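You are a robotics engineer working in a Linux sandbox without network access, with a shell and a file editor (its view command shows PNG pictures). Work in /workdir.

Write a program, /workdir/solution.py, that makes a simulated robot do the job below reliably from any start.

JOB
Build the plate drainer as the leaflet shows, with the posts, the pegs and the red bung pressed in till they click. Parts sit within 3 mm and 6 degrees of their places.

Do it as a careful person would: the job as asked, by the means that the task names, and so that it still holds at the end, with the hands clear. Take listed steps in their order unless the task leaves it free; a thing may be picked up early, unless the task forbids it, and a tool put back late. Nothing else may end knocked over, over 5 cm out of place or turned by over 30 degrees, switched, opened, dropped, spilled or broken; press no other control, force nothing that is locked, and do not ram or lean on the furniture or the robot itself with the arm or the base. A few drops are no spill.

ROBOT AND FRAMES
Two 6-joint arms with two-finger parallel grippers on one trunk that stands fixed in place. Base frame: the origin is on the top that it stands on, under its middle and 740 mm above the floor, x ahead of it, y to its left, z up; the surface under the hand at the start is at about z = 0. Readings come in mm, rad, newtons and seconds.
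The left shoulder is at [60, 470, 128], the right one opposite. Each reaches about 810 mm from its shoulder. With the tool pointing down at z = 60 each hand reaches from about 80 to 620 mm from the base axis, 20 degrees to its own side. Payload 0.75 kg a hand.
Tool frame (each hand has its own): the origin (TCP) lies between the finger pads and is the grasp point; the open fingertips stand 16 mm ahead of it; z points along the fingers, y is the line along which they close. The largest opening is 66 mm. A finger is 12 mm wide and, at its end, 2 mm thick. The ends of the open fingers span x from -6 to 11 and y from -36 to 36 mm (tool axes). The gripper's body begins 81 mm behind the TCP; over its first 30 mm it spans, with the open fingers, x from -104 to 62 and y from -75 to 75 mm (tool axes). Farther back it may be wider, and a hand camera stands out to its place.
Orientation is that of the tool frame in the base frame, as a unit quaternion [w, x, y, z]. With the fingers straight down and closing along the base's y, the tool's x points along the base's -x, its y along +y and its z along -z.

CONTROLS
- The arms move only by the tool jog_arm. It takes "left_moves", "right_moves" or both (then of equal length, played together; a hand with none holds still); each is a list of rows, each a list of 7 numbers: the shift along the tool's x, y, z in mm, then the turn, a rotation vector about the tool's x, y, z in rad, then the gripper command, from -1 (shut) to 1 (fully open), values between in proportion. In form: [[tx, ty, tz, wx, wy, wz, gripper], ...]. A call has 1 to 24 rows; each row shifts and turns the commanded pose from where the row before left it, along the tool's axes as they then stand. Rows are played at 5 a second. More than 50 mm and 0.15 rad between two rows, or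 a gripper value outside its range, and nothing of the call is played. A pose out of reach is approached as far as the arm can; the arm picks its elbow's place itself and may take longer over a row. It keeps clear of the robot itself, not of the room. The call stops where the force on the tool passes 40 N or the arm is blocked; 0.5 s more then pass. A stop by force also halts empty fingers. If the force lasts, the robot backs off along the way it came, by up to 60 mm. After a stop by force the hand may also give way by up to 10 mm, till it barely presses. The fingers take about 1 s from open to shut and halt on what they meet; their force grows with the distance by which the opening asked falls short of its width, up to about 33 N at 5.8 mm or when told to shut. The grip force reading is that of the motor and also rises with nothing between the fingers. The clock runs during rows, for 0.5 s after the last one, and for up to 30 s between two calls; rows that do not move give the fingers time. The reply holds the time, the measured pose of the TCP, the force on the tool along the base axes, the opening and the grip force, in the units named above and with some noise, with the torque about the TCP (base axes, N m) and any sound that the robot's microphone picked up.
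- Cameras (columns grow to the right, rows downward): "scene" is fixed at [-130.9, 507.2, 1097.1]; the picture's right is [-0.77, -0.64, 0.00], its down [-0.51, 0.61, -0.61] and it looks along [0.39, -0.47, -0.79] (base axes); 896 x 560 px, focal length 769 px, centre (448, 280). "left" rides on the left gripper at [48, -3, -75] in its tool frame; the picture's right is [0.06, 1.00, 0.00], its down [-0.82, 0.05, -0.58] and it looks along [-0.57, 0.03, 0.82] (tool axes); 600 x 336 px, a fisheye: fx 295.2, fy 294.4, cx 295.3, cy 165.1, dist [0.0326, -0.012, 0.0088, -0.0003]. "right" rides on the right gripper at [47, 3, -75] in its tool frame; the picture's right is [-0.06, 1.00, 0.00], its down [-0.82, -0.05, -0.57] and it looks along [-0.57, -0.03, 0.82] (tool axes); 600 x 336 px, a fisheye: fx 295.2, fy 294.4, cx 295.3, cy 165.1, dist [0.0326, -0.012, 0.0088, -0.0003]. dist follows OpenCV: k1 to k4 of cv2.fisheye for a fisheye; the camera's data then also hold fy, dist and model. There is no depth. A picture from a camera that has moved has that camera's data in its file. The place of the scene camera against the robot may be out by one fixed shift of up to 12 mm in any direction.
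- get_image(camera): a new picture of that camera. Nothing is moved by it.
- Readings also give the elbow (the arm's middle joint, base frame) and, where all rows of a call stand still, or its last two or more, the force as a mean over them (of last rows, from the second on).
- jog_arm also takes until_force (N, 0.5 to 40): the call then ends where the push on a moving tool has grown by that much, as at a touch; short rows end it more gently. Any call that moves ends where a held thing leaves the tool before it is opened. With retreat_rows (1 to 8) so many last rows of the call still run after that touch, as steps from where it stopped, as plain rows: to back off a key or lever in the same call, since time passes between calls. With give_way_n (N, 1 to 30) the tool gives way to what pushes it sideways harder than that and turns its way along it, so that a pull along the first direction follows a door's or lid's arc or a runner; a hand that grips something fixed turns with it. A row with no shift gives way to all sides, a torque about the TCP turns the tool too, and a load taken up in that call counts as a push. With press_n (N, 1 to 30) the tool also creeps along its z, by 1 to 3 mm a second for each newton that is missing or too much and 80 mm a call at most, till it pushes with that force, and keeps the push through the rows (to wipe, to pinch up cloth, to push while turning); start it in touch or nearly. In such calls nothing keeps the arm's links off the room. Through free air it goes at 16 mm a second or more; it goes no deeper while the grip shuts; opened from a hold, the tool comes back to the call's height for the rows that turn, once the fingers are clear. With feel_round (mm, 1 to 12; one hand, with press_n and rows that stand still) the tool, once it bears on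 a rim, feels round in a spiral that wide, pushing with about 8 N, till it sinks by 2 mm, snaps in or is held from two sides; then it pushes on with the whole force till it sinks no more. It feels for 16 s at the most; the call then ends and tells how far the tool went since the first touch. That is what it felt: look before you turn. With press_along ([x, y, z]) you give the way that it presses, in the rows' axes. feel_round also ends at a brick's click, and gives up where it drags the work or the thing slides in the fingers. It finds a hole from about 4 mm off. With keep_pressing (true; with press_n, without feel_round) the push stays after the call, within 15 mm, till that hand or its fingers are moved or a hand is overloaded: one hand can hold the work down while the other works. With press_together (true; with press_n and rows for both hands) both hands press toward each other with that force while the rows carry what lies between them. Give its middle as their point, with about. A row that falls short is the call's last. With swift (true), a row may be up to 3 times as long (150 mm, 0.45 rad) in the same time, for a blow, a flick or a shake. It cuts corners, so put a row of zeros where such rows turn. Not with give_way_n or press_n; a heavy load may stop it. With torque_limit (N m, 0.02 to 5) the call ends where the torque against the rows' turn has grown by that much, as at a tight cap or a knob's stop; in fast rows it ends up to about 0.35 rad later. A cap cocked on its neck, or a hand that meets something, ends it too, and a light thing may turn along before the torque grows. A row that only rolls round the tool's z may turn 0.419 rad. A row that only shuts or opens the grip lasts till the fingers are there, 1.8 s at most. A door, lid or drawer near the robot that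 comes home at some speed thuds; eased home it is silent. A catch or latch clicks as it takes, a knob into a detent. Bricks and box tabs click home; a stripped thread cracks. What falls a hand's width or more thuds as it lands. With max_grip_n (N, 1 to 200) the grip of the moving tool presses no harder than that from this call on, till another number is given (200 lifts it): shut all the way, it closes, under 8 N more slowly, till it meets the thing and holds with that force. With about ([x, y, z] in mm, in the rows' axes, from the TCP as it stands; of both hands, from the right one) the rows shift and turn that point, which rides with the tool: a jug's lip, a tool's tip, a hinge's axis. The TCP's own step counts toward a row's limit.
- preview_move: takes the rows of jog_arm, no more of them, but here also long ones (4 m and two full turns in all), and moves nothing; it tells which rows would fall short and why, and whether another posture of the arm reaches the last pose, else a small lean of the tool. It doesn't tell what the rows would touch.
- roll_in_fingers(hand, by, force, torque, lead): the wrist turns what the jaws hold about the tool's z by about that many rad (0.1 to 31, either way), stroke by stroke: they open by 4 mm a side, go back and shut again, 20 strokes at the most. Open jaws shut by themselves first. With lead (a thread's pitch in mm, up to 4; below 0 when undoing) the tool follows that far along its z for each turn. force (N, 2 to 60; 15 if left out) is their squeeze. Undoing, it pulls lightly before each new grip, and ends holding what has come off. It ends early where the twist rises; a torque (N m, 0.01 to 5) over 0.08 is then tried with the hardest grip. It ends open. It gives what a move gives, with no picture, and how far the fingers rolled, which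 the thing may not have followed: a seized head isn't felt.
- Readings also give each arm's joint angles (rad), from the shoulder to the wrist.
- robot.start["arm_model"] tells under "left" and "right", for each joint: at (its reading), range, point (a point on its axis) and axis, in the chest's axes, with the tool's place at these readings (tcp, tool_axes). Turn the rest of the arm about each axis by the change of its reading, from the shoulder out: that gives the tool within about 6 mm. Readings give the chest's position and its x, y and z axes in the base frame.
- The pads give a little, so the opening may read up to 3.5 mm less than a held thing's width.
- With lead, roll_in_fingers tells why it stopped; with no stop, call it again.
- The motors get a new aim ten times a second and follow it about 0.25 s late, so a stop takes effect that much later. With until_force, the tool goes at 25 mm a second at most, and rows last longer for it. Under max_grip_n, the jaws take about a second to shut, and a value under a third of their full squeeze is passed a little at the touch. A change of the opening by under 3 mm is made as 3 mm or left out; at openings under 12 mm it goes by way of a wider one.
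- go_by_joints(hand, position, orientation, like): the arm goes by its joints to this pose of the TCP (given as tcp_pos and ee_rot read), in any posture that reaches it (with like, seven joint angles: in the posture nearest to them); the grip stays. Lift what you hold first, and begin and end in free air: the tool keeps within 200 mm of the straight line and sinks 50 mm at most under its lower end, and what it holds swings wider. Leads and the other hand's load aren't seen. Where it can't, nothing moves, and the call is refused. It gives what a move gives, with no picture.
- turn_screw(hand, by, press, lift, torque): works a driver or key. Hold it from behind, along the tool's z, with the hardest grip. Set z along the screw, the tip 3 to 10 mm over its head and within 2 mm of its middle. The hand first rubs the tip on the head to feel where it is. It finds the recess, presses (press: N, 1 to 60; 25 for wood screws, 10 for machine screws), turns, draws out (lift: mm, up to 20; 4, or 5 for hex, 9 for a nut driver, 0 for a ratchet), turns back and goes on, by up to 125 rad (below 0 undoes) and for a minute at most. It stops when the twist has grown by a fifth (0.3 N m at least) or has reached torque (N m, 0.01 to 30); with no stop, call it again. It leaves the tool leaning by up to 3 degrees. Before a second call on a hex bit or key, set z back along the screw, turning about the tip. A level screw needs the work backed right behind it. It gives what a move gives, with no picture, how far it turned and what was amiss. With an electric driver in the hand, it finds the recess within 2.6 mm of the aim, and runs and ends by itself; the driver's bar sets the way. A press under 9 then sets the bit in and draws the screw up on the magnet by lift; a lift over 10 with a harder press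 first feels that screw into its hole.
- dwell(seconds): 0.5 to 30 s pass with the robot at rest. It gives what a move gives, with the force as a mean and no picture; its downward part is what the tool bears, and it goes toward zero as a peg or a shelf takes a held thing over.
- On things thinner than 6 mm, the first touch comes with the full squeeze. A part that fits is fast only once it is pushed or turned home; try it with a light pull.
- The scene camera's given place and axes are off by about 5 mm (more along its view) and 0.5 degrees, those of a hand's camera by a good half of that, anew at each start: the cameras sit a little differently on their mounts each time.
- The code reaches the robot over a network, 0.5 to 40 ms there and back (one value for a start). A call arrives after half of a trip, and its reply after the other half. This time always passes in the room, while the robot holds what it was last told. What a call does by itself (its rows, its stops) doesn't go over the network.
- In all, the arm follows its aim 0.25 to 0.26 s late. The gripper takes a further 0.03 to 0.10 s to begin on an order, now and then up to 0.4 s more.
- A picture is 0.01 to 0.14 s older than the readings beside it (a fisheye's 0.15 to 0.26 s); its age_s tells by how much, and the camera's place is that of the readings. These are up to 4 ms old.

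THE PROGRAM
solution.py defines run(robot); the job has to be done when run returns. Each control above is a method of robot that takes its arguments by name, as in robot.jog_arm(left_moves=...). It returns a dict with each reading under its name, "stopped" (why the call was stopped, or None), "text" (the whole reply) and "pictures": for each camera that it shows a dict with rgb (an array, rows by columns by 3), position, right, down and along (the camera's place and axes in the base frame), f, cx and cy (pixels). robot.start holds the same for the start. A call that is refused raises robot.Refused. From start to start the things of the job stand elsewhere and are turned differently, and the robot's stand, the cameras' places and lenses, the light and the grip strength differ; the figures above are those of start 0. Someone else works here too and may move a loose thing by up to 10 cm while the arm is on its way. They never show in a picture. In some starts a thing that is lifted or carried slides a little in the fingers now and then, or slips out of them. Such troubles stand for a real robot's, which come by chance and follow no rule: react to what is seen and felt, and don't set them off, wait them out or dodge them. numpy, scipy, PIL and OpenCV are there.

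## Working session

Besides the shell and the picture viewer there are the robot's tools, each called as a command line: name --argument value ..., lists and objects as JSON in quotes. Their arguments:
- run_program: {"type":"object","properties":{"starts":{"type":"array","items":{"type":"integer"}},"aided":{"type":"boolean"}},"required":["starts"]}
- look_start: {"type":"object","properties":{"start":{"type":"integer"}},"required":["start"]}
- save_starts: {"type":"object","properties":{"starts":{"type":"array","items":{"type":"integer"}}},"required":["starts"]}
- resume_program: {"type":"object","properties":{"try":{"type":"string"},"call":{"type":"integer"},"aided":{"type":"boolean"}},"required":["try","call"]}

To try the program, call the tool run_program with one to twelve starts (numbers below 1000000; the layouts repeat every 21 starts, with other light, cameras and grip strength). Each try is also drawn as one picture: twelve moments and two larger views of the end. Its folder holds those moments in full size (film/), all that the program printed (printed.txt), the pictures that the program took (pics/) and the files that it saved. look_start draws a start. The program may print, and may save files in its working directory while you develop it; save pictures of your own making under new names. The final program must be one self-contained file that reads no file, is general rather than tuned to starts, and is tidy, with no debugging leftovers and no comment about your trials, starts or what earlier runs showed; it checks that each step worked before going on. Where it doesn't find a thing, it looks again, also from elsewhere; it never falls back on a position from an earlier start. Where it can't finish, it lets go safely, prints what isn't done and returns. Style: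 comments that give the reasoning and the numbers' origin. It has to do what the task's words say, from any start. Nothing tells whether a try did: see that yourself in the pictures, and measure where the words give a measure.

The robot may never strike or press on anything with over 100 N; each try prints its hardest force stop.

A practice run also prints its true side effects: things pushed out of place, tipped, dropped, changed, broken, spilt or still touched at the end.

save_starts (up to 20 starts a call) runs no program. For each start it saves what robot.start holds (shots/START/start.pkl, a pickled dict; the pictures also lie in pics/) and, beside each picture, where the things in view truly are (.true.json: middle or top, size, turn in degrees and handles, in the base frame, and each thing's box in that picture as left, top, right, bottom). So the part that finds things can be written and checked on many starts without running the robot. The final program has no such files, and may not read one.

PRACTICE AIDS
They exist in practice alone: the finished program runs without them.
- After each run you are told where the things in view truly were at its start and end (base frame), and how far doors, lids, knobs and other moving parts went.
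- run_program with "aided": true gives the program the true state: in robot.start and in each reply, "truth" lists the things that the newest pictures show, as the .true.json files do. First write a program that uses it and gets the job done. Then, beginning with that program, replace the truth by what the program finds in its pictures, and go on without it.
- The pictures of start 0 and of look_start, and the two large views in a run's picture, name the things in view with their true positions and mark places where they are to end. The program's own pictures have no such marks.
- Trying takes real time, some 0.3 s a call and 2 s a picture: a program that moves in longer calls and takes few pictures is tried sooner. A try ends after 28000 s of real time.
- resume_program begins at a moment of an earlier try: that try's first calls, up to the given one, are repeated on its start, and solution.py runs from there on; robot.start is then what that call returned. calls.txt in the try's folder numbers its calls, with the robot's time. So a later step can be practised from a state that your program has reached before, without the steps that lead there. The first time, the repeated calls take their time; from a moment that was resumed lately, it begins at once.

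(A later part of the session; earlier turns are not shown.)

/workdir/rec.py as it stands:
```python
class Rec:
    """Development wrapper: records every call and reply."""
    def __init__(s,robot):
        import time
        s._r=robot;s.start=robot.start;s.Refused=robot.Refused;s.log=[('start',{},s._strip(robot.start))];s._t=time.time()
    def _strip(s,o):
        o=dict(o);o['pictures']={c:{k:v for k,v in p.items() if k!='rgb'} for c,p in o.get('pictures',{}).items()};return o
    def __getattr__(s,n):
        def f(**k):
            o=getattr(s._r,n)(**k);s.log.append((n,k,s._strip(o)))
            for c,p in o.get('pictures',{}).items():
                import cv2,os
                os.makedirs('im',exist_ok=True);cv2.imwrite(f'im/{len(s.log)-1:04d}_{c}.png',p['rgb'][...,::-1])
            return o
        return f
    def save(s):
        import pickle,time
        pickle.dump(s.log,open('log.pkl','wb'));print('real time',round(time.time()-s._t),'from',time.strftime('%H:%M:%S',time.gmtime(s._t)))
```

```bash
cd /workdir && ls && wc -l src/* x0.py x1.py xt.py rec.py && cat build.sh && cat src/00_head* src/10_geometry*
```

```text
__pycache__
an1.py
an2.py
an3.py
an4.py
an5.py
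an6.py
an7.py
b0.pkl
b1.pkl
b2.pkl
build.sh
dv.py
e1.py
e2.py
e3.py
fake.py
geo.py
k0.pkl
kin0.py
lay.py
lib0.py
mdl.py
mont.py
old
ov.py
pics
pm.py
prep.py
rec.py
runs
shots
solution.py
src
start0
t1.py
t2.py
t3.py
t4.py
t5.py
t6.py
t7.py
t8.py
v
views.pkl
x0.py
x1.py
xt.py
   10 src/00_head.py
   95 src/10_geometry.py
  182 src/20_shape.py
  192 src/30_photo.py
   40 src/35_hand.py
  224 src/40_parts.py
  281 src/55_arm.py
   98 src/60_chart.py
  127 src/70_space.py
   87 src/75_bench.py
   67 x0.py
   55 x1.py
    1 xt.py
   18 rec.py
 1477 total
#!/bin/bash
# usage: build.sh [experiment file]; without it the final program is built
cd /workdir
if [ -n "$1" ]; then cat src/*.py rec.py "$@" > solution.py; else cat src/*.py > solution.py; fi
python3 -m py_compile solution.py
"""Builds the plate drainer."""

import heapq
from functools import cache, cached_property
from itertools import product

import cv2
import numpy as np
from scipy.spatial.transform import Rotation

# ---------------------------------------------------------------------------------------------
# Geometry. Lengths are in mm, angles in rad; a pose is a 4 x 4 matrix.
# ---------------------------------------------------------------------------------------------

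X, Y, Z = np.eye(3)
DEG = np.pi / 180


def unit(v):
    v = np.asarray(v, float)
    return v / np.maximum(np.linalg.norm(v, axis=-1, keepdims=True), 1e-12)


def dots(a, b):
    return np.einsum("...i,...i->...", a, b)


def rotation(vector):
    return cv2.Rodrigues(np.array(vector, float))[0]


def rotation_vector(matrix):
    return Rotation.from_matrix(matrix).as_rotvec()


def pose(position=(0, 0, 0), axes=np.eye(3)):
    result = np.eye(4)
    result[:3, :3], result[:3, 3] = axes, position
    return result


def shift(x=0.0, y=0.0, z=0.0):
    return pose((x, y, z))


def spin(axis, angle):
    return pose(axes=rotation(np.asarray(axis) * angle))


def nudge(six):
    """The pose given by a shift and a rotation vector."""
    return pose(six[:3], rotation(six[3:]))


def six_of(t):
    return np.r_[t[:3, 3], rotation_vector(t[:3, :3])]


def inverse(t):
    return pose(-t[:3, :3].T @ t[:3, 3], t[:3, :3].T)


def moved(t, points):
    return np.asarray(points, float) @ t[:3, :3].T + t[:3, 3]


def moved_balls(t, balls):
    return np.c_[moved(t, balls[:, :3]), balls[:, 3]]


def carry(t):
    """The matrix that restates a small nudge made in frame t in the frame that t is given in."""
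    result = np.zeros((6, 6))
    result[:3, :3] = result[3:, 3:] = t[:3, :3]
    result[:3, 3:] = np.cross(t[:3, 3], t[:3, :3].T).T
    return result


def heading(t):
    return np.arctan2(t[1, 0], t[0, 0])


def on_table(x, y, yaw, z=0.0):
    return shift(x, y, z) @ spin(Z, yaw)


def pointing(yaw=0.0, pitch=0.0, roll=0.0):
    """Tool axes, from degrees. At zero the fingers point down and the camera looks ahead (+x);
    pitch swings the fingers ahead, roll to the left, and yaw then turns it all to the left."""
    return rotation(Z * yaw * DEG) @ rotation(-Y * pitch * DEG) @ rotation(X * roll * DEG) @ np.diag([-1.0, 1, -1])


def tilt(t):
    return np.arccos(np.clip(t[2, 2], -1, 1))


def wrap(angle, period=2 * np.pi):
    return (angle + period / 2) % period - period / 2


def spread(mm, degrees):
    """A covariance of a pose from standard deviations (one number or three for each kind)."""
    return np.diag(np.r_[np.ones(3) * mm, np.ones(3) * degrees * DEG] ** 2)
```

```bash
cd /workdir && cat src/20_shape* src/30_photo*
```

```text
# ---------------------------------------------------------------------------------------------
# Shapes: the edges of a thing that a camera can follow, and the solids that hide other edges.
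# ---------------------------------------------------------------------------------------------

# A cue weighs red, green and blue so that the thing comes out higher than what lies behind it.
ANY, BRIGHT, DARK, BLUISH, PALE, REDDISH, GREENISH, TEALISH, YELLOWISH = range(9)
CUES = unit([(0, 0, 0), (1, 1, 1), (-1, -1, -1), (-1, 0, 1), (-0.55, 0, 1), (2, -1.5, -0.5), (-1.4, 2, -0.6),
             (-2, 1, 1), (0.7, 1.3, -2)])


class Shape:
    """Sample points on the edges of a rigid thing, in its own frame.

    A sharp edge has a tangent and the normals of its two faces. The outline of a round bar is
    kept as a point on the axis with a signed radius, since it moves with the viewpoint.
    """

    def __init__(self):
        self.samples = np.zeros((0, 14))    # point, tangent, two normals, radius, cue
        self.bars = np.zeros((0, 7))        # solid cylinders: two ends, radius
        self.boxes = np.zeros((0, 6))       # solid boxes: lowest and highest corner

    def add(self, points, tangent, face_a, face_b, radius, cue):
        rows = np.zeros((len(points), 14))
        rows[:, :3], rows[:, 3:6] = points, unit(tangent)
        rows[:, 6:9], rows[:, 9:12] = unit(face_a), unit(face_b)
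        rows[:, 12], rows[:, 13] = radius, cue
        self.samples = np.vstack([self.samples, rows])

    @staticmethod
    def between(a, b, step):
        a, b = np.asarray(a, float), np.asarray(b, float)
        count = max(1, int(round(np.linalg.norm(b - a) / step)))
        return a + np.outer((np.arange(count) + 0.5) / count, b - a), b - a

    def line(self, a, b, face_a, face_b, cue, step=5.0):
        self.add(*self.between(a, b, step), face_a, face_b, 0, cue)

    def outline(self, a, b, radius, cue, step=4.0):
        for sign in (1, -1):
            self.add(*self.between(a, b, step), Z, Z, sign * radius, cue)

    def ring(self, centre, radius, face_a, face_b, cue, count=16, keep=None):
        """A level circle; the faces' normals are given as (outward, upward)."""
        angles = (np.arange(count) + 0.5) * 2 * np.pi / count
        out = np.c_[np.cos(angles), np.sin(angles), np.zeros(count)]
        if keep is not None:
            out = out[keep(out)]
        self.add(np.asarray(centre) + radius * out, np.cross(Z, out), face_a[0] * out + face_a[1] * Z,
                 face_b[0] * out + face_b[1] * Z, 0, cue)

    def frame(self, half_x, half_y, z, face, sign, cue, centre=(0, 0), step=5.0):
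        """A level rectangle between a face with normal `face` and walls that look out or in."""
        middle = np.r_[centre, z]
        for out, along, far, long in ((X, Y, half_x, half_y), (Y, X, half_y, half_x)):
            for side in (1, -1):
                at = middle + side * far * out
                self.line(at - (long - 1) * along, at + (long - 1) * along, face, sign * side * out, cue, step)

    def upright_edges(self, half_x, half_y, low, high, cue, centre=(0, 0)):
        for a in (1, -1):
            for b in (1, -1):
                foot = np.r_[centre, 0] + (a * half_x, b * half_y, 0)
                self.line(foot + low * Z, foot + high * Z, a * X, b * Y, cue)

    def box(self, half_x, half_y, low, high, cue, centre=(0, 0), step=5.0):
        self.frame(half_x, half_y, high, Z, 1, cue, centre, step)
        self.frame(half_x, half_y, low, -Z, 1, cue, centre, step)
        self.upright_edges(half_x, half_y, low + 1, high - 1, cue, centre)
        self.solid_box(np.r_[centre, low] - (half_x, half_y, 0), np.r_[centre, high] + (half_x, half_y, 0))

    def drum(self, radius, low, high, cue, ends=(1, 1), step=4.0):
        """An upright cylinder; `ends` tells whether its lower and upper rims are free edges."""
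        self.outline((low + 0.5) * Z, (high - 0.5) * Z, radius, cue, step)
        for z, way, free in ((low, -1, ends[0]), (high, 1, ends[1])):
            if free:
                self.ring(z * Z, radius, (0, way), (1, 0), cue, 20 if radius > 5 else 12)
        self.solid_bar(low * Z, high * Z, radius)

    def solid_bar(self, a, b, radius):
        self.bars = np.vstack([self.bars, np.r_[a, b, radius]])

    def solid_box(self, low, high):
        self.boxes = np.vstack([self.boxes, np.r_[low, high]])

    def solid_walls(self, half_x, half_y, thick, top, centre=(0, 0)):
        x, y = centre
        for side in (1, -1):
            xs = sorted((x + side * half_x, x + side * (half_x - thick)))
            ys = sorted((y + side * half_y, y + side * (half_y - thick)))
            self.solid_box((xs[0], y - half_y, 0), (xs[1], y + half_y, top))
            self.solid_box((x - half_x, ys[0], 0), (x + half_x, ys[1], top))

    def plus(self, other, place):
        """This shape with another one added, which may be turned by right angles only."""
        samples, bars, result = other.samples.copy(), other.bars.copy(), Shape()
        samples[:, :3] = moved(place, samples[:, :3])
        for i in (3, 6, 9):
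            samples[:, i:i + 3] = samples[:, i:i + 3] @ place[:3, :3].T
        bars[:, :3], bars[:, 3:6] = moved(place, bars[:, :3]), moved(place, bars[:, 3:6])
        corners = np.sort(moved(place, other.boxes.reshape(-1, 2, 3)), axis=1)
        result.samples, result.bars = np.vstack([self.samples, samples]), np.vstack([self.bars, bars])
        result.boxes = np.vstack([self.boxes, corners.reshape(-1, 6)])
        return result

    @cached_property
    def bounds(self):
        """The lowest and the highest corner of a box round the solids."""
        ends, radii = self.bars[:, :6].reshape(-1, 3), np.repeat(self.bars[:, 6:], 2, 0) * (1, 1, 0)
        corners = np.vstack([self.boxes.reshape(-1, 3), ends - radii, ends + radii])
        return np.array([corners.min(0), corners.max(0)])

    @cached_property
    def balls(self):
        """Balls (x, y, z, radius) along the edges, about 8 mm apart, to stand for a carried thing."""
        balls = np.c_[self.samples[:, :3], abs(self.samples[:, 12]) + 1e-3]
        balls = balls[np.argsort(-balls[:, 3])]
        return balls[np.unique(np.round(balls[:, :3] / 8), axis=0, return_index=True)[1]]

    def gap(self, balls, enough):
        """The least distance from some balls to the solids; anything over `enough` is as good."""
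        outside = np.maximum(np.maximum(self.bounds[0] - balls[:, :3], balls[:, :3] - self.bounds[1]), 0)
        balls = balls[np.sqrt(dots(outside, outside)) - balls[:, 3] < enough]
        if not len(balls):
            return enough
        centres = balls[:, None, :3]
        outside = np.maximum(np.maximum(self.boxes[:, :3] - centres, centres - self.boxes[:, 3:]), 0)
        axis, off = self.bars[:, 3:6] - self.bars[:, :3], centres - (self.bars[:, 3:6] + self.bars[:, :3]) / 2
        along = dots(off, unit(axis))
        beside = np.sqrt(np.maximum(dots(off, off) - along ** 2, 0)) - self.bars[:, 6]
        beyond = abs(along) - np.linalg.norm(axis, axis=1) / 2
        gaps = np.hstack([np.sqrt(dots(outside, outside)), np.hypot(np.maximum(beside, 0), np.maximum(beyond, 0))])
        return min(enough, (gaps - balls[:, 3:]).min())

    def facing(self, eye):
        """The edges turned to an eye: points, tangents, a way to the side the cue favours, cues
        and the samples' numbers."""
        point, tangent, face_a, face_b = (self.samples[:, i:i + 3].copy() for i in (0, 3, 6, 9))
        radius, cue = self.samples[:, 12], self.samples[:, 13].astype(int)
        sight = unit(eye - point)
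        to_a, to_b = dots(face_a, sight), dots(face_b, sight)
        side = -(face_a + face_b)
        keep = np.maximum(to_a, to_b) > 0.12
        # Where both faces show, the one that looks upward is the brighter: the light is overhead.
        crease = np.minimum(to_a, to_b) > 0.05
        rise = face_a[:, 2] - face_b[:, 2]
        side[crease] = (np.sign(rise + 1e-6)[:, None] * (face_a - face_b))[crease]
        round_ = radius != 0
        cue = np.where(crease & ~round_, np.where(abs(rise) > 0.4, BRIGHT, ANY), cue)
        across = np.cross(tangent, sight)
        out = unit(across) * np.sign(radius)[:, None]
        point += out * abs(radius)[:, None]
        side[round_] = -out[round_]
        keep = np.where(round_, True, keep) & (np.linalg.norm(across, axis=1) > 0.15)
        return point[keep], tangent[keep], side[keep], cue[keep], np.flatnonzero(keep)

    def hides(self, eye, points, grow, slack):
        """Which points lie more than `slack` behind one of the solids, grown by `grow`."""
        length = np.linalg.norm(points - eye, axis=1)[:, None]
        ray = (points - eye) / length
        hidden = np.zeros(len(points), bool)
        with np.errstate(divide="ignore", invalid="ignore"):
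            if len(self.boxes):
                a = (self.boxes[:, :3] - grow - eye) / ray[:, None]
                b = (self.boxes[:, 3:] + grow - eye) / ray[:, None]
                enter, leave = np.minimum(a, b).max(2), np.maximum(a, b).min(2)
                hidden |= ((enter < leave) & (leave > 0) & (enter < length - slack)).any(1)
            if len(self.bars):
                axis = self.bars[:, 3:6] - self.bars[:, :3]
                long = np.linalg.norm(axis, axis=1)
                axis, start = axis / long[:, None], eye - self.bars[:, :3]
                climb, height = ray @ axis.T, dots(start, axis)
                square, mixed = 1 - climb ** 2, ray @ start.T - climb * height
                rest = dots(start, start) - height ** 2 - (self.bars[:, 6] + grow) ** 2
                root = np.sqrt(mixed ** 2 - square * rest)
                a, b = (-grow - height) / climb, (long + grow - height) / climb
                enter = np.maximum((-mixed - root) / square, np.minimum(a, b))
                leave = np.minimum((-mixed + root) / square, np.maximum(a, b))
                hidden |= ((enter < leave) & (leave > 0) & (enter < length - slack)).any(1)
        return hidden


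# ---------------------------------------------------------------------------------------------
# Pictures, and fitting a shape to the edges in one.
# ---------------------------------------------------------------------------------------------

class Fit:
    """A shape's pose in the camera's frame, how firmly the picture holds it, and how well it fits."""

    def __init__(self, place, information=np.zeros((6, 6)), count=0, support=0.0, on_edge=None):
        self.place, self.information = place, information
        self.count, self.support, self.on_edge = count, support, on_edge


class Photo:
    def __init__(self, picture):
        self.focal = np.array([picture["f"], picture.get("fy", picture["f"])], float)
        self.centre = np.array([picture["cx"], picture["cy"]], float)
        self.bend = picture.get("dist")
        self.rgb = cv2.GaussianBlur(np.asarray(picture["rgb"], np.float32), (0, 0), 0.6)
        self.size = np.array(self.rgb.shape[1::-1])
        self.clear = np.zeros(self.rgb.shape[:2], np.uint8)
        self.clear[3:-3, 3:-3] = 1
        self.maps = {}

    def bent(self, angle):
        """OpenCV's fisheye model: the factor by which the lens stretches an angle off its axis."""
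        a, k = np.minimum(angle, 1.4) ** 2, self.bend
        return 1 + a * (k[0] + a * (k[1] + a * (k[2] + a * k[3])))

    def project(self, points):
        if self.bend is None:
            return points[..., :2] / np.maximum(points[..., 2:], 1e-3) * self.focal + self.centre
        off = np.hypot(points[..., 0], points[..., 1]) + 1e-9
        angle = np.arctan2(off, points[..., 2])
        return points[..., :2] * (angle * self.bent(angle) / off)[..., None] * self.focal + self.centre

    def rays(self, pixels):
        flat = (np.asarray(pixels, float) - self.centre) / self.focal
        if self.bend is None:
            return unit(np.concatenate([flat, np.ones_like(flat[..., :1])], -1))
        angle = off = np.linalg.norm(flat, axis=-1, keepdims=True) + 1e-9
        for _ in range(6):
            angle = off / self.bent(angle)
        return np.concatenate([flat * np.sin(angle) / off, np.cos(angle)], -1)

    def cover(self, corners, margin):
        """Rule out the part of the picture behind a convex body."""
        i, j = np.triu_indices(len(corners), 1)
        share = np.linspace(0, 1, 7)[:, None, None]
        pixels = self.project(corners[i] * share + corners[j] * (1 - share)).reshape(-1, 2)
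        hull = cv2.convexHull(pixels.round().astype(np.int32))
        cv2.fillConvexPoly(self.clear, hull, 0)
        cv2.polylines(self.clear, [hull], True, 0, 2 * margin)

    def shows(self, pixels):
        at = np.clip(pixels.round().astype(int), 0, self.size - 1)
        return self.clear[at[..., 1], at[..., 0]] > 0

    def edges(self, shape, place, others=()):
        """The shape's edge points in view: points, pixels, normals in the picture, cues, numbers."""
        eye = inverse(place)[:3, 3]
        point, tangent, side, cue, number = shape.facing(eye)
        seen = moved(place, point)
        pixel = self.project(seen)
        keep = np.flatnonzero(self.shows(pixel))
        keep = keep[~shape.hides(eye, point[keep], -0.2, 3.5)]
        for other, other_place in others:
            back = inverse(other_place)
            keep = keep[~other.hides(back[:3, 3], moved(back, seen[keep]), 1.0, 4.0)]
        point, pixel = point[keep], pixel[keep]
        along = unit(self.project(moved(place, point + 0.1 * tangent[keep])) - pixel)
        normal = along[:, ::-1] * (1, -1)
        inward = dots(normal, self.project(moved(place, point + 0.1 * side[keep])) - pixel)
        return point, pixel, normal * np.where(inward < 0, -1, 1)[:, None], cue[keep], number[keep]

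    def slopes(self, place, point):
        """How each point's pixel moves with a nudge of the shape: points x 2 x 6."""
        pixel = self.project(moved(place, point))
        by_shift = np.stack([self.project(moved(place, point + 0.01 * e)) - pixel for e in (X, Y, Z)], 2) / 0.01
        return np.concatenate([by_shift, np.cross(point[:, None], by_shift)], 2)

    @staticmethod
    def edginess(slope, level, cue):
        """Contrast per pixel, counted only where the colour changes the way the cue expects."""
        size = np.linalg.norm(slope, axis=-1) / (level.mean(-1) + 25)
        change = slope / (level + 25)
        agree = dots(change, CUES[cue]) / (np.linalg.norm(change, axis=-1) + 1e-6)
        return size * np.where(cue == ANY, 1.0, np.clip(agree / 0.2, 0, 1))

    def crossings(self, pixel, normal, cue, reach):
        """Along each normal: where edges cross it (px) and how clear each is (0 to 1)."""
        steps = np.arange(-reach - 1, reach + 1.01, 0.5)
        line = pixel[:, None] + normal[:, None] * steps[:, None]
        profile = 0
        for aside in (-1.2, 0, 1.2):
            at = (line + aside * (normal[:, ::-1] * (1, -1))[:, None]).astype(np.float32)
            profile = profile + cv2.remap(self.rgb, at, None, cv2.INTER_CUBIC, borderMode=cv2.BORDER_REPLICATE) / 3
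        slope = profile[:, 2:] - profile[:, :-2]
        level = cv2.blur(profile, (9, 1))[:, 1:-1]
        clear = self.edginess(slope, level, cue[:, None]) * self.shows(line[:, 1:-1])
        size = np.linalg.norm(slope, axis=2)
        before, here, after = size[:, :-2], size[:, 1:-1], size[:, 2:]
        peak = (here > before) & (here >= after)
        where = steps[2:-2] + 0.25 * peak * (before - after) / np.minimum(before - 2 * here + after, -1e-6)
        clear = clear[:, 1:-1] ** 2
        # The cameras' grain gives contrasts of about 0.02 a pixel; a plain edge gives 0.1 or more.
        return where, peak * clear / (clear + 0.06 ** 2)

    def fit(self, shape, guess, doubt, others=(), reach=6.0, start=None):
        """Pull a shape onto the edges within `reach` px, held by the guess and its covariance."""
        place = guess if start is None else start
        hold = np.linalg.inv(doubt)
        for span in (reach, max(3.0, reach / 2), 2.5):
            point, pixel, normal, cue, number = self.edges(shape, place, others)
            if len(point) < 6:
                return Fit(guess)
            rows = np.einsum("ni,nij->nj", normal, self.slopes(place, point))
            where, clear = self.crossings(pixel, normal, cue, span)
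            astray, step = six_of(inverse(guess) @ place), np.zeros(6)
            for width in np.geomspace(span * 0.6, max(0.7, span / 6), 6):
                miss = where - (rows @ step)[:, None]
                weights = clear * np.exp(-0.5 * (miss / width) ** 2)
                best = np.arange(len(point)), weights.argmax(1)
                # Neighbouring points share their errors, so each counts as good to 1.2 px only.
                weight = weights[best] / max(1.2, width) ** 2
                information = (rows.T * weight) @ rows
                step = np.linalg.solve(information + hold, rows.T @ (weight * where[best]) - hold @ astray)
            place = place @ nudge(step)
        on_edge = np.full(len(shape.samples), np.nan)
        on_edge[number] = weights[best]
        return Fit(place, information, len(point), weights[best].mean(), on_edge)

    def edge_map(self, cue, blur):
        """For 12 directions: how near each pixel is to an edge that suits the cue."""
        if (cue, blur) not in self.maps:
            small = cv2.resize(self.rgb, None, fx=0.5, fy=0.5, interpolation=cv2.INTER_AREA)
            clear = self.clear[::2, ::2][:small.shape[0], :small.shape[1]]
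            level = cv2.blur(small, (3, 3))
            dx, dy = (cv2.Sobel(small, -1, *d, scale=1 / 8) for d in ((1, 0), (0, 1)))
            angles = np.arange(12) * np.pi / 6
            layers = np.array([self.edginess(dx * np.cos(a) + dy * np.sin(a), level, cue) for a in angles])
            layers = layers * (layers > 0.88 * layers.max(0)) * clear
            layers = (layers ** 2 / (layers ** 2 + 0.08 ** 2)).astype(np.float32)
            disc = cv2.getStructuringElement(cv2.MORPH_ELLIPSE, (2 * blur - 1,) * 2)
            for layer in layers:
                layer[:] = cv2.GaussianBlur(cv2.dilate(layer, disc), (0, 0), 0.7 * blur)
                # Clutter has edges everywhere, so only what stands out from the surroundings counts.
                layer -= 0.7 * cv2.blur(layer, (8 * blur + 5,) * 2)
            self.maps[cue, blur] = layers * clear
        return self.maps[cue, blur]

    def search(self, shape, guess, doubt, others=(), tries=4000):
        """Find a shape whose pose is too unsure for fit(): score random poses, then fit the best."""
        point, pixel, normal, cue, _ = self.edges(shape, guess, others)
        if len(point) < 6:
            return Fit(guess)
        root = np.linalg.cholesky(doubt)
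        slopes = self.slopes(guess, point).reshape(-1, 6) @ root
        sizes, ways = np.linalg.eigh(slopes.T @ slopes / len(point))
        sizes = np.sqrt(np.maximum(sizes, 1e-9))    # px of movement for each independent way to err
        if sizes[-1] < 2.5:
            return self.fit(shape, guess, doubt, others)
        random = np.random.default_rng(0)
        some = random.permutation(len(point))[:220]
        point, cue = point[some], cue[some]
        layer = np.round(np.arctan2(normal[some, 1], normal[some, 0]) * 6 / np.pi).astype(int) % 12

        def scores(draws, blur):
            steps = draws @ ways.T @ root.T
            turned = Rotation.from_rotvec(steps[:, 3:]).as_matrix() @ point.T
            seen = moved(guess, turned.transpose(0, 2, 1) + steps[:, None, :3]).astype(np.float32)
            at = np.clip((self.project(seen) / 2 + 0.25).astype(int), 0, self.size // 2 - 1)
            total = sum(self.edge_map(c, blur)[layer[cue == c], at[:, cue == c, 1], at[:, cue == c, 0]].sum(1)
                        for c in np.unique(cue))
            return total / len(point) - 0.002 * (draws ** 2).sum(1)

        def leaders(draws, blur, count):
            draws = draws[np.argsort(-scores(draws, blur))]
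            chosen = []
            while len(draws) and len(chosen) < count:
                chosen.append(draws[0])
                draws = draws[np.linalg.norm((draws - draws[0]) * sizes, axis=1) > 2.5 * blur]
            return np.array(chosen)

        best = leaders(1.2 * random.normal(size=(tries, 6)), 3, 25)
        for blur, scatter, count in ((3, 4.0, 15), (2, 2.5, 8), (1, 1.5, 5), (1, 0.8, 3)):
            draws = np.repeat(best, 1200 // len(best), 0)
            draws += random.normal(size=draws.shape) * np.minimum(scatter / sizes, 0.6)
            best = leaders(np.vstack([best, draws]), blur, count)
        fits = [self.fit(shape, guess, doubt, others, 5.0, guess @ nudge(root @ ways @ b)) for b in best]
        return max(fits, key=lambda f: f.support * f.count ** 0.5)
```

```bash
cd /workdir && cat src/35_hand* src/40_parts*
```

```text
# ---------------------------------------------------------------------------------------------
# The gripper, in the tool's frame. A finger's points are given from the plane of its pad.
# ---------------------------------------------------------------------------------------------

OPEN = 66.0
PAD_X, TIP_Z = 3.5, 16.0        # the middle of the fingertips' ends
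# Two convex bodies that together cover a finger as its camera sees it: blade and knuckle.
FINGER_BODIES = [
    np.array([(8.5, 0, 16), (-1, 0, 16), (8.8, 2.5, 16), (21, 32, -47), (-28, 7.5, -57), (-22, 45, -57), (15, 8, -57)]),
    np.array([(x, y, z) for y in (6, 26) for x, z in ((29, -52), (26, -46), (18, -46), (24, -62), (10, -70))])]


def finger_outline(gap):
    """The three edges of each fingertip that stand out dark against the room."""
    s, to_camera = Shape(), np.array([0.5, 0, -0.9])
    for side in (1, -1):
        mirror, pad = np.array([1, side, 1]), side * gap / 2 * Y
        for a, b, inward in (((8.8, 3.1, 14.9), (14.9, 18, -16.9), -Z), ((7.8, -0.1, 15.9), (-0.7, -0.1, 15.9), Y),
                             ((-0.7, -0.1, 15.9), (-20.7, 5.5, -36.9), Y)):
            s.add(*s.between(a * mirror + pad, b * mirror + pad, 1.5), to_camera, -to_camera - inward * mirror, 0, DARK)
    return s


@cache
def hand_balls(gap):
    """Balls (x, y, z, radius) that fill the gripper, for keeping it off things."""
    balls = []
    for z in (14.5, 12, 9, 5, 0, -7, -16, -27, -40, -54):
        back = TIP_Z - z
        inner, outer = 0.1 * max(back - 10, 0), 2.5 + 0.42 * back
        radius, half = (outer - inner) / 2, 4.5 + 0.34 * back
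        for x in np.linspace(radius - half, half - radius, max(2, int(half / radius) + 1)):
            balls += [(x + PAD_X - 0.03 * back, side * (gap / 2 + inner + radius), z, radius) for side in (1, -1)]
    balls += [(x, y, -94, 15) for x in (-12, 12) for y in range(-60, 61, 15)]           # the fingers' slide
    balls += [(0, 0, z, 34) for z in (-115, -145, -175, -200)]                           # motor and wrist
    balls += [(50, 0, -80, 15), (34, 0, -95, 15)]                                        # camera
    balls += [(-50, 0, -140, 22), (-82, 0, -116, 28), (-90, 0, -140, 30)]                # bracket
    return np.array(balls)


# ---------------------------------------------------------------------------------------------
# The kit. Dimensions were measured on close-up pictures. Each part's origin is the middle of
# its foot. The base's x runs from the drain to the caddy, its y toward the pegs.
# ---------------------------------------------------------------------------------------------

FLOOR = 6.0                                                     # the base's inner floor
HOOP_XS = [-96.0 + 26 * i for i in range(6)]
LEG, HOOP_TOP = 45.0, 93.0                                      # half the span; the top bar's axis
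PEG_SOCKETS = [(70.0, 48.0), (108.0, 48.0)]
CORNERS = [(-134.0, 84.0), (-134.0, -84.0), (134.0, 84.0), (134.0, -84.0)]
DRAIN = (-128.0, 0.0)
FENCE = (90.0, -32.0)


def base_shape():
    s = Shape()
    s.frame(150, 100, 19.7, Z, 1, BLUISH, step=7)
    s.frame(147.1, 97.1, 19.7, Z, -1, BRIGHT, step=7)
    s.frame(150, 100, 0, -Z, 1, BLUISH, step=9)
    s.solid_walls(150, 100, 3, 20)
    s.solid_box((-150, -100, 0), (150, 100, FLOOR))
    s.frame(32.8, 39.8, 21.7, Z, 1, BRIGHT, FENCE)
    s.frame(30.1, 37.1, 21.7, Z, -1, BRIGHT, FENCE)
    s.solid_walls(33, 40, 3, 22, FENCE)
    for x in HOOP_XS[:5]:
        for side in (1, -1):
            s.line((x + 13 + side * 1.15, -55, 11), (x + 13 + side * 1.15, 55, 11), Z, side * X, BRIGHT, 12)
    # Sockets: place, height, outer radius, bore's radius. Each bore has a chamfer 1.1 mm deep.
    sockets = ([(x, y, 32, 7.4, 2.8) for x in HOOP_XS for y in (LEG, -LEG)] + [(*DRAIN, 16, 11.5, 7.1)]
               + [(*p, 26, 8.4, 4.1) for p in PEG_SOCKETS] + [(*p, 28, 10.5, 6.0) for p in CORNERS])
    for x, y, top, outer, bore in sockets:
        s.ring((x, y, top), outer, (0, 1), (1, 0), BRIGHT)
        s.ring((x, y, top - 1.1), bore, (-1, 1), (-1, 0), BRIGHT, 12)
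        s.outline((x, y, FLOOR + 1), (x, y, top - 2), outer, ANY, 6)
        s.solid_bar((x, y, 0), (x, y, top - 1.6), outer)
    return s


def stand_shape():
    """The wooden stand that the hoops and the divider come in; its origin is under the hoops."""
    s = Shape()
    s.box(106.2, 56.2, 0, 32, ANY, (-14.7, 0), 7)
    for side in (1, -1):
        s.box(2.6, 26.9, 32, 52, ANY, (-105 + side * 5.3, 0))
    return s


def block_shape():
    """The wooden block that the posts and the pegs come in."""
    s = Shape()
    s.box(65, 38, 0, 23, ANY)
    return s


def hoop_shape():
    s, bend = Shape(), np.linspace(0, np.pi / 2, 5)
    half = np.vstack([(0, LEG + 0.2, 0), (0, LEG - 17.8, HOOP_TOP - 18) + 18 * np.c_[0 * bend, np.cos(bend), np.sin(bend)]])
    wire = np.vstack([half, half[::-1] * (1, -1, 1)])
    for a, b in zip(wire, wire[1:]):
        s.outline(a, b, 2.25, PALE)
        s.solid_bar(a, b, 2.5)
    for side in (1, -1):
        s.ring((0, side * (LEG + 0.2), 0), 2.1, (0, -1), (1, 0), PALE, 8)
    return s


def divider_shape():
    s, half = Shape(), np.array([(0, 25.3, 0), (0, 25.3, 82.5), (0, 13.1, 97.9)])
    rim = np.vstack([half, half[::-1] * (1, -1, 1), half[:1]])
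    for a, b in zip(rim, rim[1:]):
        for side in (1, -1):
            s.line(a + side * 1.9 * X, b + side * 1.9 * X, side * X, np.cross(b - a, X), YELLOWISH, 3)
    for y, z in ((25.3, 82.5), (21.2, 87.6), (17.2, 92.8), (13.1, 97.9)):
        s.solid_box((-1.9, -y, 0), (1.9, y, z))
    return s


def caddy_shape():
    s = Shape()
    s.frame(28.8, 35.8, 84.7, Z, 1, GREENISH, step=3)
    s.frame(26.2, 33.2, 84.7, Z, -1, BRIGHT, step=3)
    s.frame(28.8, 35.8, 0, -Z, 1, GREENISH, step=4)
    s.upright_edges(28.8, 35.8, 1, 84, GREENISH)
    s.solid_walls(28.8, 35.8, 2.6, 84.7)
    s.solid_box((-28.8, -35.8, 0), (28.8, 35.8, 3))
    return s


def post_shape():
    s = Shape()
    s.drum(5.9, 0, 18, ANY, (1, 0), 3)          # spigot
    s.drum(7.95, 18, 88, ANY)
    s.drum(3.9, 88, 110, ANY, (0, 1), 3)        # pin
    return s


def peg_shape():
    s = Shape()
    s.drum(4, 0, 18, TEALISH, (1, 0), 3)        # spigot
    s.drum(6.05, 18, 112, TEALISH, (1, 0))
    s.drum(8.4, 112, 122.5, TEALISH, (1, 1), 3)
    s.ring(126 * Z, 5, (0, 1), (1, 1), TEALISH, 12)
    s.solid_bar(122 * Z, 126 * Z, 5)
    return s


def bung_shape():
    s = Shape()
    s.drum(6.9, 0, 6.8, REDDISH, (1, 0), 2)     # plug
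    s.drum(11, 6.8, 10, REDDISH, (1, 1), 1.5)   # flange
    s.drum(6.5, 10, 23.6, REDDISH, (0, 0), 2)   # knob
    s.ring(24.7 * Z, 5.3, (0, 1), (1, 1), REDDISH, 20)
    return s


def rail_shape(half, cue):
    s, neck = Shape(), half - 7.8
    for side in (1, -1):
        eye = side * half * X
        for z, way in ((9.7, 1), (0, -1)):
            s.line((-neck, side * 6.15, z), (neck, side * 6.15, z), way * Z, side * Y, cue)
            s.ring(eye + z * Z, 9.85, (0, way), (1, 0), cue, 24, lambda out: out[:, 0] * side > -0.7)
        s.ring(eye + 9.7 * Z, 5.85, (0, 1), (-1, 1), cue)
        s.ring(eye + 8.3 * Z, 4.3, (-1, 1), (-1, 0), cue)
        s.outline(eye + Z, eye + 9 * Z, 9.85, cue, 3)
        s.solid_bar(eye, eye + 9.7 * Z, 9.85)
    s.solid_box((-neck, -6.15, 0), (neck, 6.15, 9.7))
    return s


def leaflet_shape():
    """A board 433 by 300 mm that leans back by 27 degrees; its origin is under its lower edge."""
    s, up = Shape(), np.array([138.0, 0, 267])
    face = np.cross(up, Y)
    for a, b, out in ((-216 * Y, 216 * Y, -up), (up - 216 * Y, up + 216 * Y, up), (216 * Y, up + 216 * Y, Y),
                      (-216 * Y, up - 216 * Y, -Y)):
        s.line(a, b, face, unit(out) - 5 * unit(face), BRIGHT, 9)
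    for share in np.linspace(0, 1, 15)[1:]:
        s.solid_box((up[0] * share - 5, -216, 0), (150, 216, up[2] * share))
    return s


def room_shape():
    """The table's far right corner, and the walls that stand 10 mm beyond its edges."""
    s = Shape()
    s.line((-560, 0, 0), (-10, 0, 0), Z, -5 * Z - Y, YELLOWISH, 9)
    s.line((0, 10, 0), (0, 900, 0), Z, -5 * Z + X, YELLOWISH, 9)
    s.solid_box((10, -200, 0), (200, 2000, 2000))
    s.solid_box((-2000, -200, 0), (200, -10, 2000))
    return s


def trunk_shape():
    """The camera's mast and the feet of both arms, in the base frame."""
    s = Shape()
    s.solid_bar(0 * Z, 75 * Z, 58)
    s.solid_bar(0 * Z, 900 * Z, 32)
    for side in (1, -1):
        foot = np.array([60, side * 470, 0])
        s.solid_bar(foot, foot + 20 * Z, 112)
        s.solid_bar(foot, foot + 85 * Z, 75)
    return s


class Grasp:
    """A way to hold a part: `point` lies between the pads, `depth` mm from their ends."""

    def __init__(self, point, depth, width, yaw=0.0, pitch=0.0, roll=0.0, cost=0.0):
        self.tool = pose(point, pointing(yaw, pitch, roll)) @ shift(-PAD_X, 0, depth - TIP_Z)
        self.width, self.cost = width, cost + (abs(pitch) + abs(roll)) / 30
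        # Room for an error of 6 mm to either side, but the fingers stay slim between neighbours.
        self.opening = min(width + 12, OPEN)


class Kind:
    """A sort of thing.

    turns: how many ways round it looks the same. tips: the points that must meet its seat.
    grasps: holds from which the hand's own camera sees a tip. offers: holds that leave room for
    the other hand. berth: extra distance to keep from it.
    """

    def __init__(self, name, shape, turns=1, tips=((0, 0, 0),), grasps=(), offers=(), berth=0.0):
        self.name, self.shape, self.tips, self.berth = name, shape, np.array(tips, float), berth
        self.turns = [spin(Z, 2 * np.pi * i / turns) for i in range(turns)]
        self.grasps, self.offers = grasps, offers


def rail_grasps(half):
    return [Grasp((x, 0, 5), 3.2 - abs(pitch) / 16, 12.3, pitch=pitch, cost=abs(x) / 30)
            for x in np.array([0, -0.25, 0.25, -0.5, 0.5]) * half for pitch in (0, 12, 24, 36, -15, -30)]


BASE = Kind("base", base_shape())
STAND = Kind("stand", stand_shape())
BLOCK = Kind("block", block_shape())
LEAFLET = Kind("leaflet", leaflet_shape(), berth=6)
ROOM = Kind("room", room_shape(), berth=8)
TRUNK = Kind("trunk", trunk_shape(), berth=6)
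BUNG = Kind("bung", bung_shape(), 24, grasps=[Grasp(17.5 * Z, 5 - pitch / 15, 13, pitch=pitch) for pitch in (0, 12, 24, 36)])
PEG = Kind("peg", peg_shape(), 24, grasps=[Grasp(z * Z, 12, 12, pitch=pitch) for z, pitch in ((80, 0), (76, 12), (66, 22))])
POST = Kind("post", post_shape(), 24,
            grasps=[Grasp(z * Z, 12, 16, pitch=pitch) for z, pitch in ((70, 0), (70, 12), (62, 22), (52, 32), (48, 40))])
# A round wire may be taken from the side as well, which lengthens the arm's reach and shows a leg.
HOOP = Kind("hoop", hoop_shape(), 2, [(0, LEG, 0), (0, -LEG, 0)],
            [Grasp((0, y, HOOP_TOP), 9, 5, 90, pitch, side * roll) for y, pitch in ((-18, -4), (-10, -12))
             for roll in (15, 27, 38, 48, 56) for side in (1, -1)],
            [Grasp((0, side * LEG, 66), 10, 5, 90, -side * pitch) for pitch in (55, 70, 85) for side in (1, -1)])
DIVIDER = Kind("divider", divider_shape(), 2, [(0, 25, 0), (0, -25, 0)],
               [Grasp((0, y, 90), 4, 3.8, 90, pitch) for y, pitch in ((-6, 0), (-3, -10), (0, -20))],
               [Grasp((0, side * 14, 52), 6, 3.8, 90, -side * pitch) for pitch in (55, 70, 85) for side in (1, -1)])
CADDY = Kind("caddy", caddy_shape(), 2, [(29, 36, 0), (-29, -36, 0), (29, -36, 0), (-29, 36, 0)],
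             [Grasp((0, -12, 72), 8, 58, 90, pitch) for pitch in (0, -12, 15)]
             + [Grasp((side * 27.5, -16, 77), 8, 2.6, 90, pitch, cost=0.8) for side in (1, -1) for pitch in (0, -12, 15)]
             + [Grasp((-8, side * 34.5, 77), 8, 2.6, 0, pitch, cost=0.9) for side in (1, -1) for pitch in (0, -12, 15)])
LONG_RAIL = Kind("long rail", rail_shape(134, BLUISH), 2, [(134, 0, 0), (-134, 0, 0)], rail_grasps(134))
SHORT_RAIL = Kind("short rail", rail_shape(84, DARK), 2, [(84, 0, 0), (-84, 0, 0)], rail_grasps(84))

# How the parts come, nearest to the base first.
PACKED = {STAND: [(HOOP, shift(75 - 30 * i, 0, 4)) for i in range(6)] + [(DIVIDER, shift(-105, 0, 32))],
          BLOCK: [(PEG, shift(x, 20, 5)) for x in (0, 45)]
                 + [(POST, shift(x, y, 5)) for x, y in ((-45, 20), (-45, -20), (0, -20), (45, -20))]}
```

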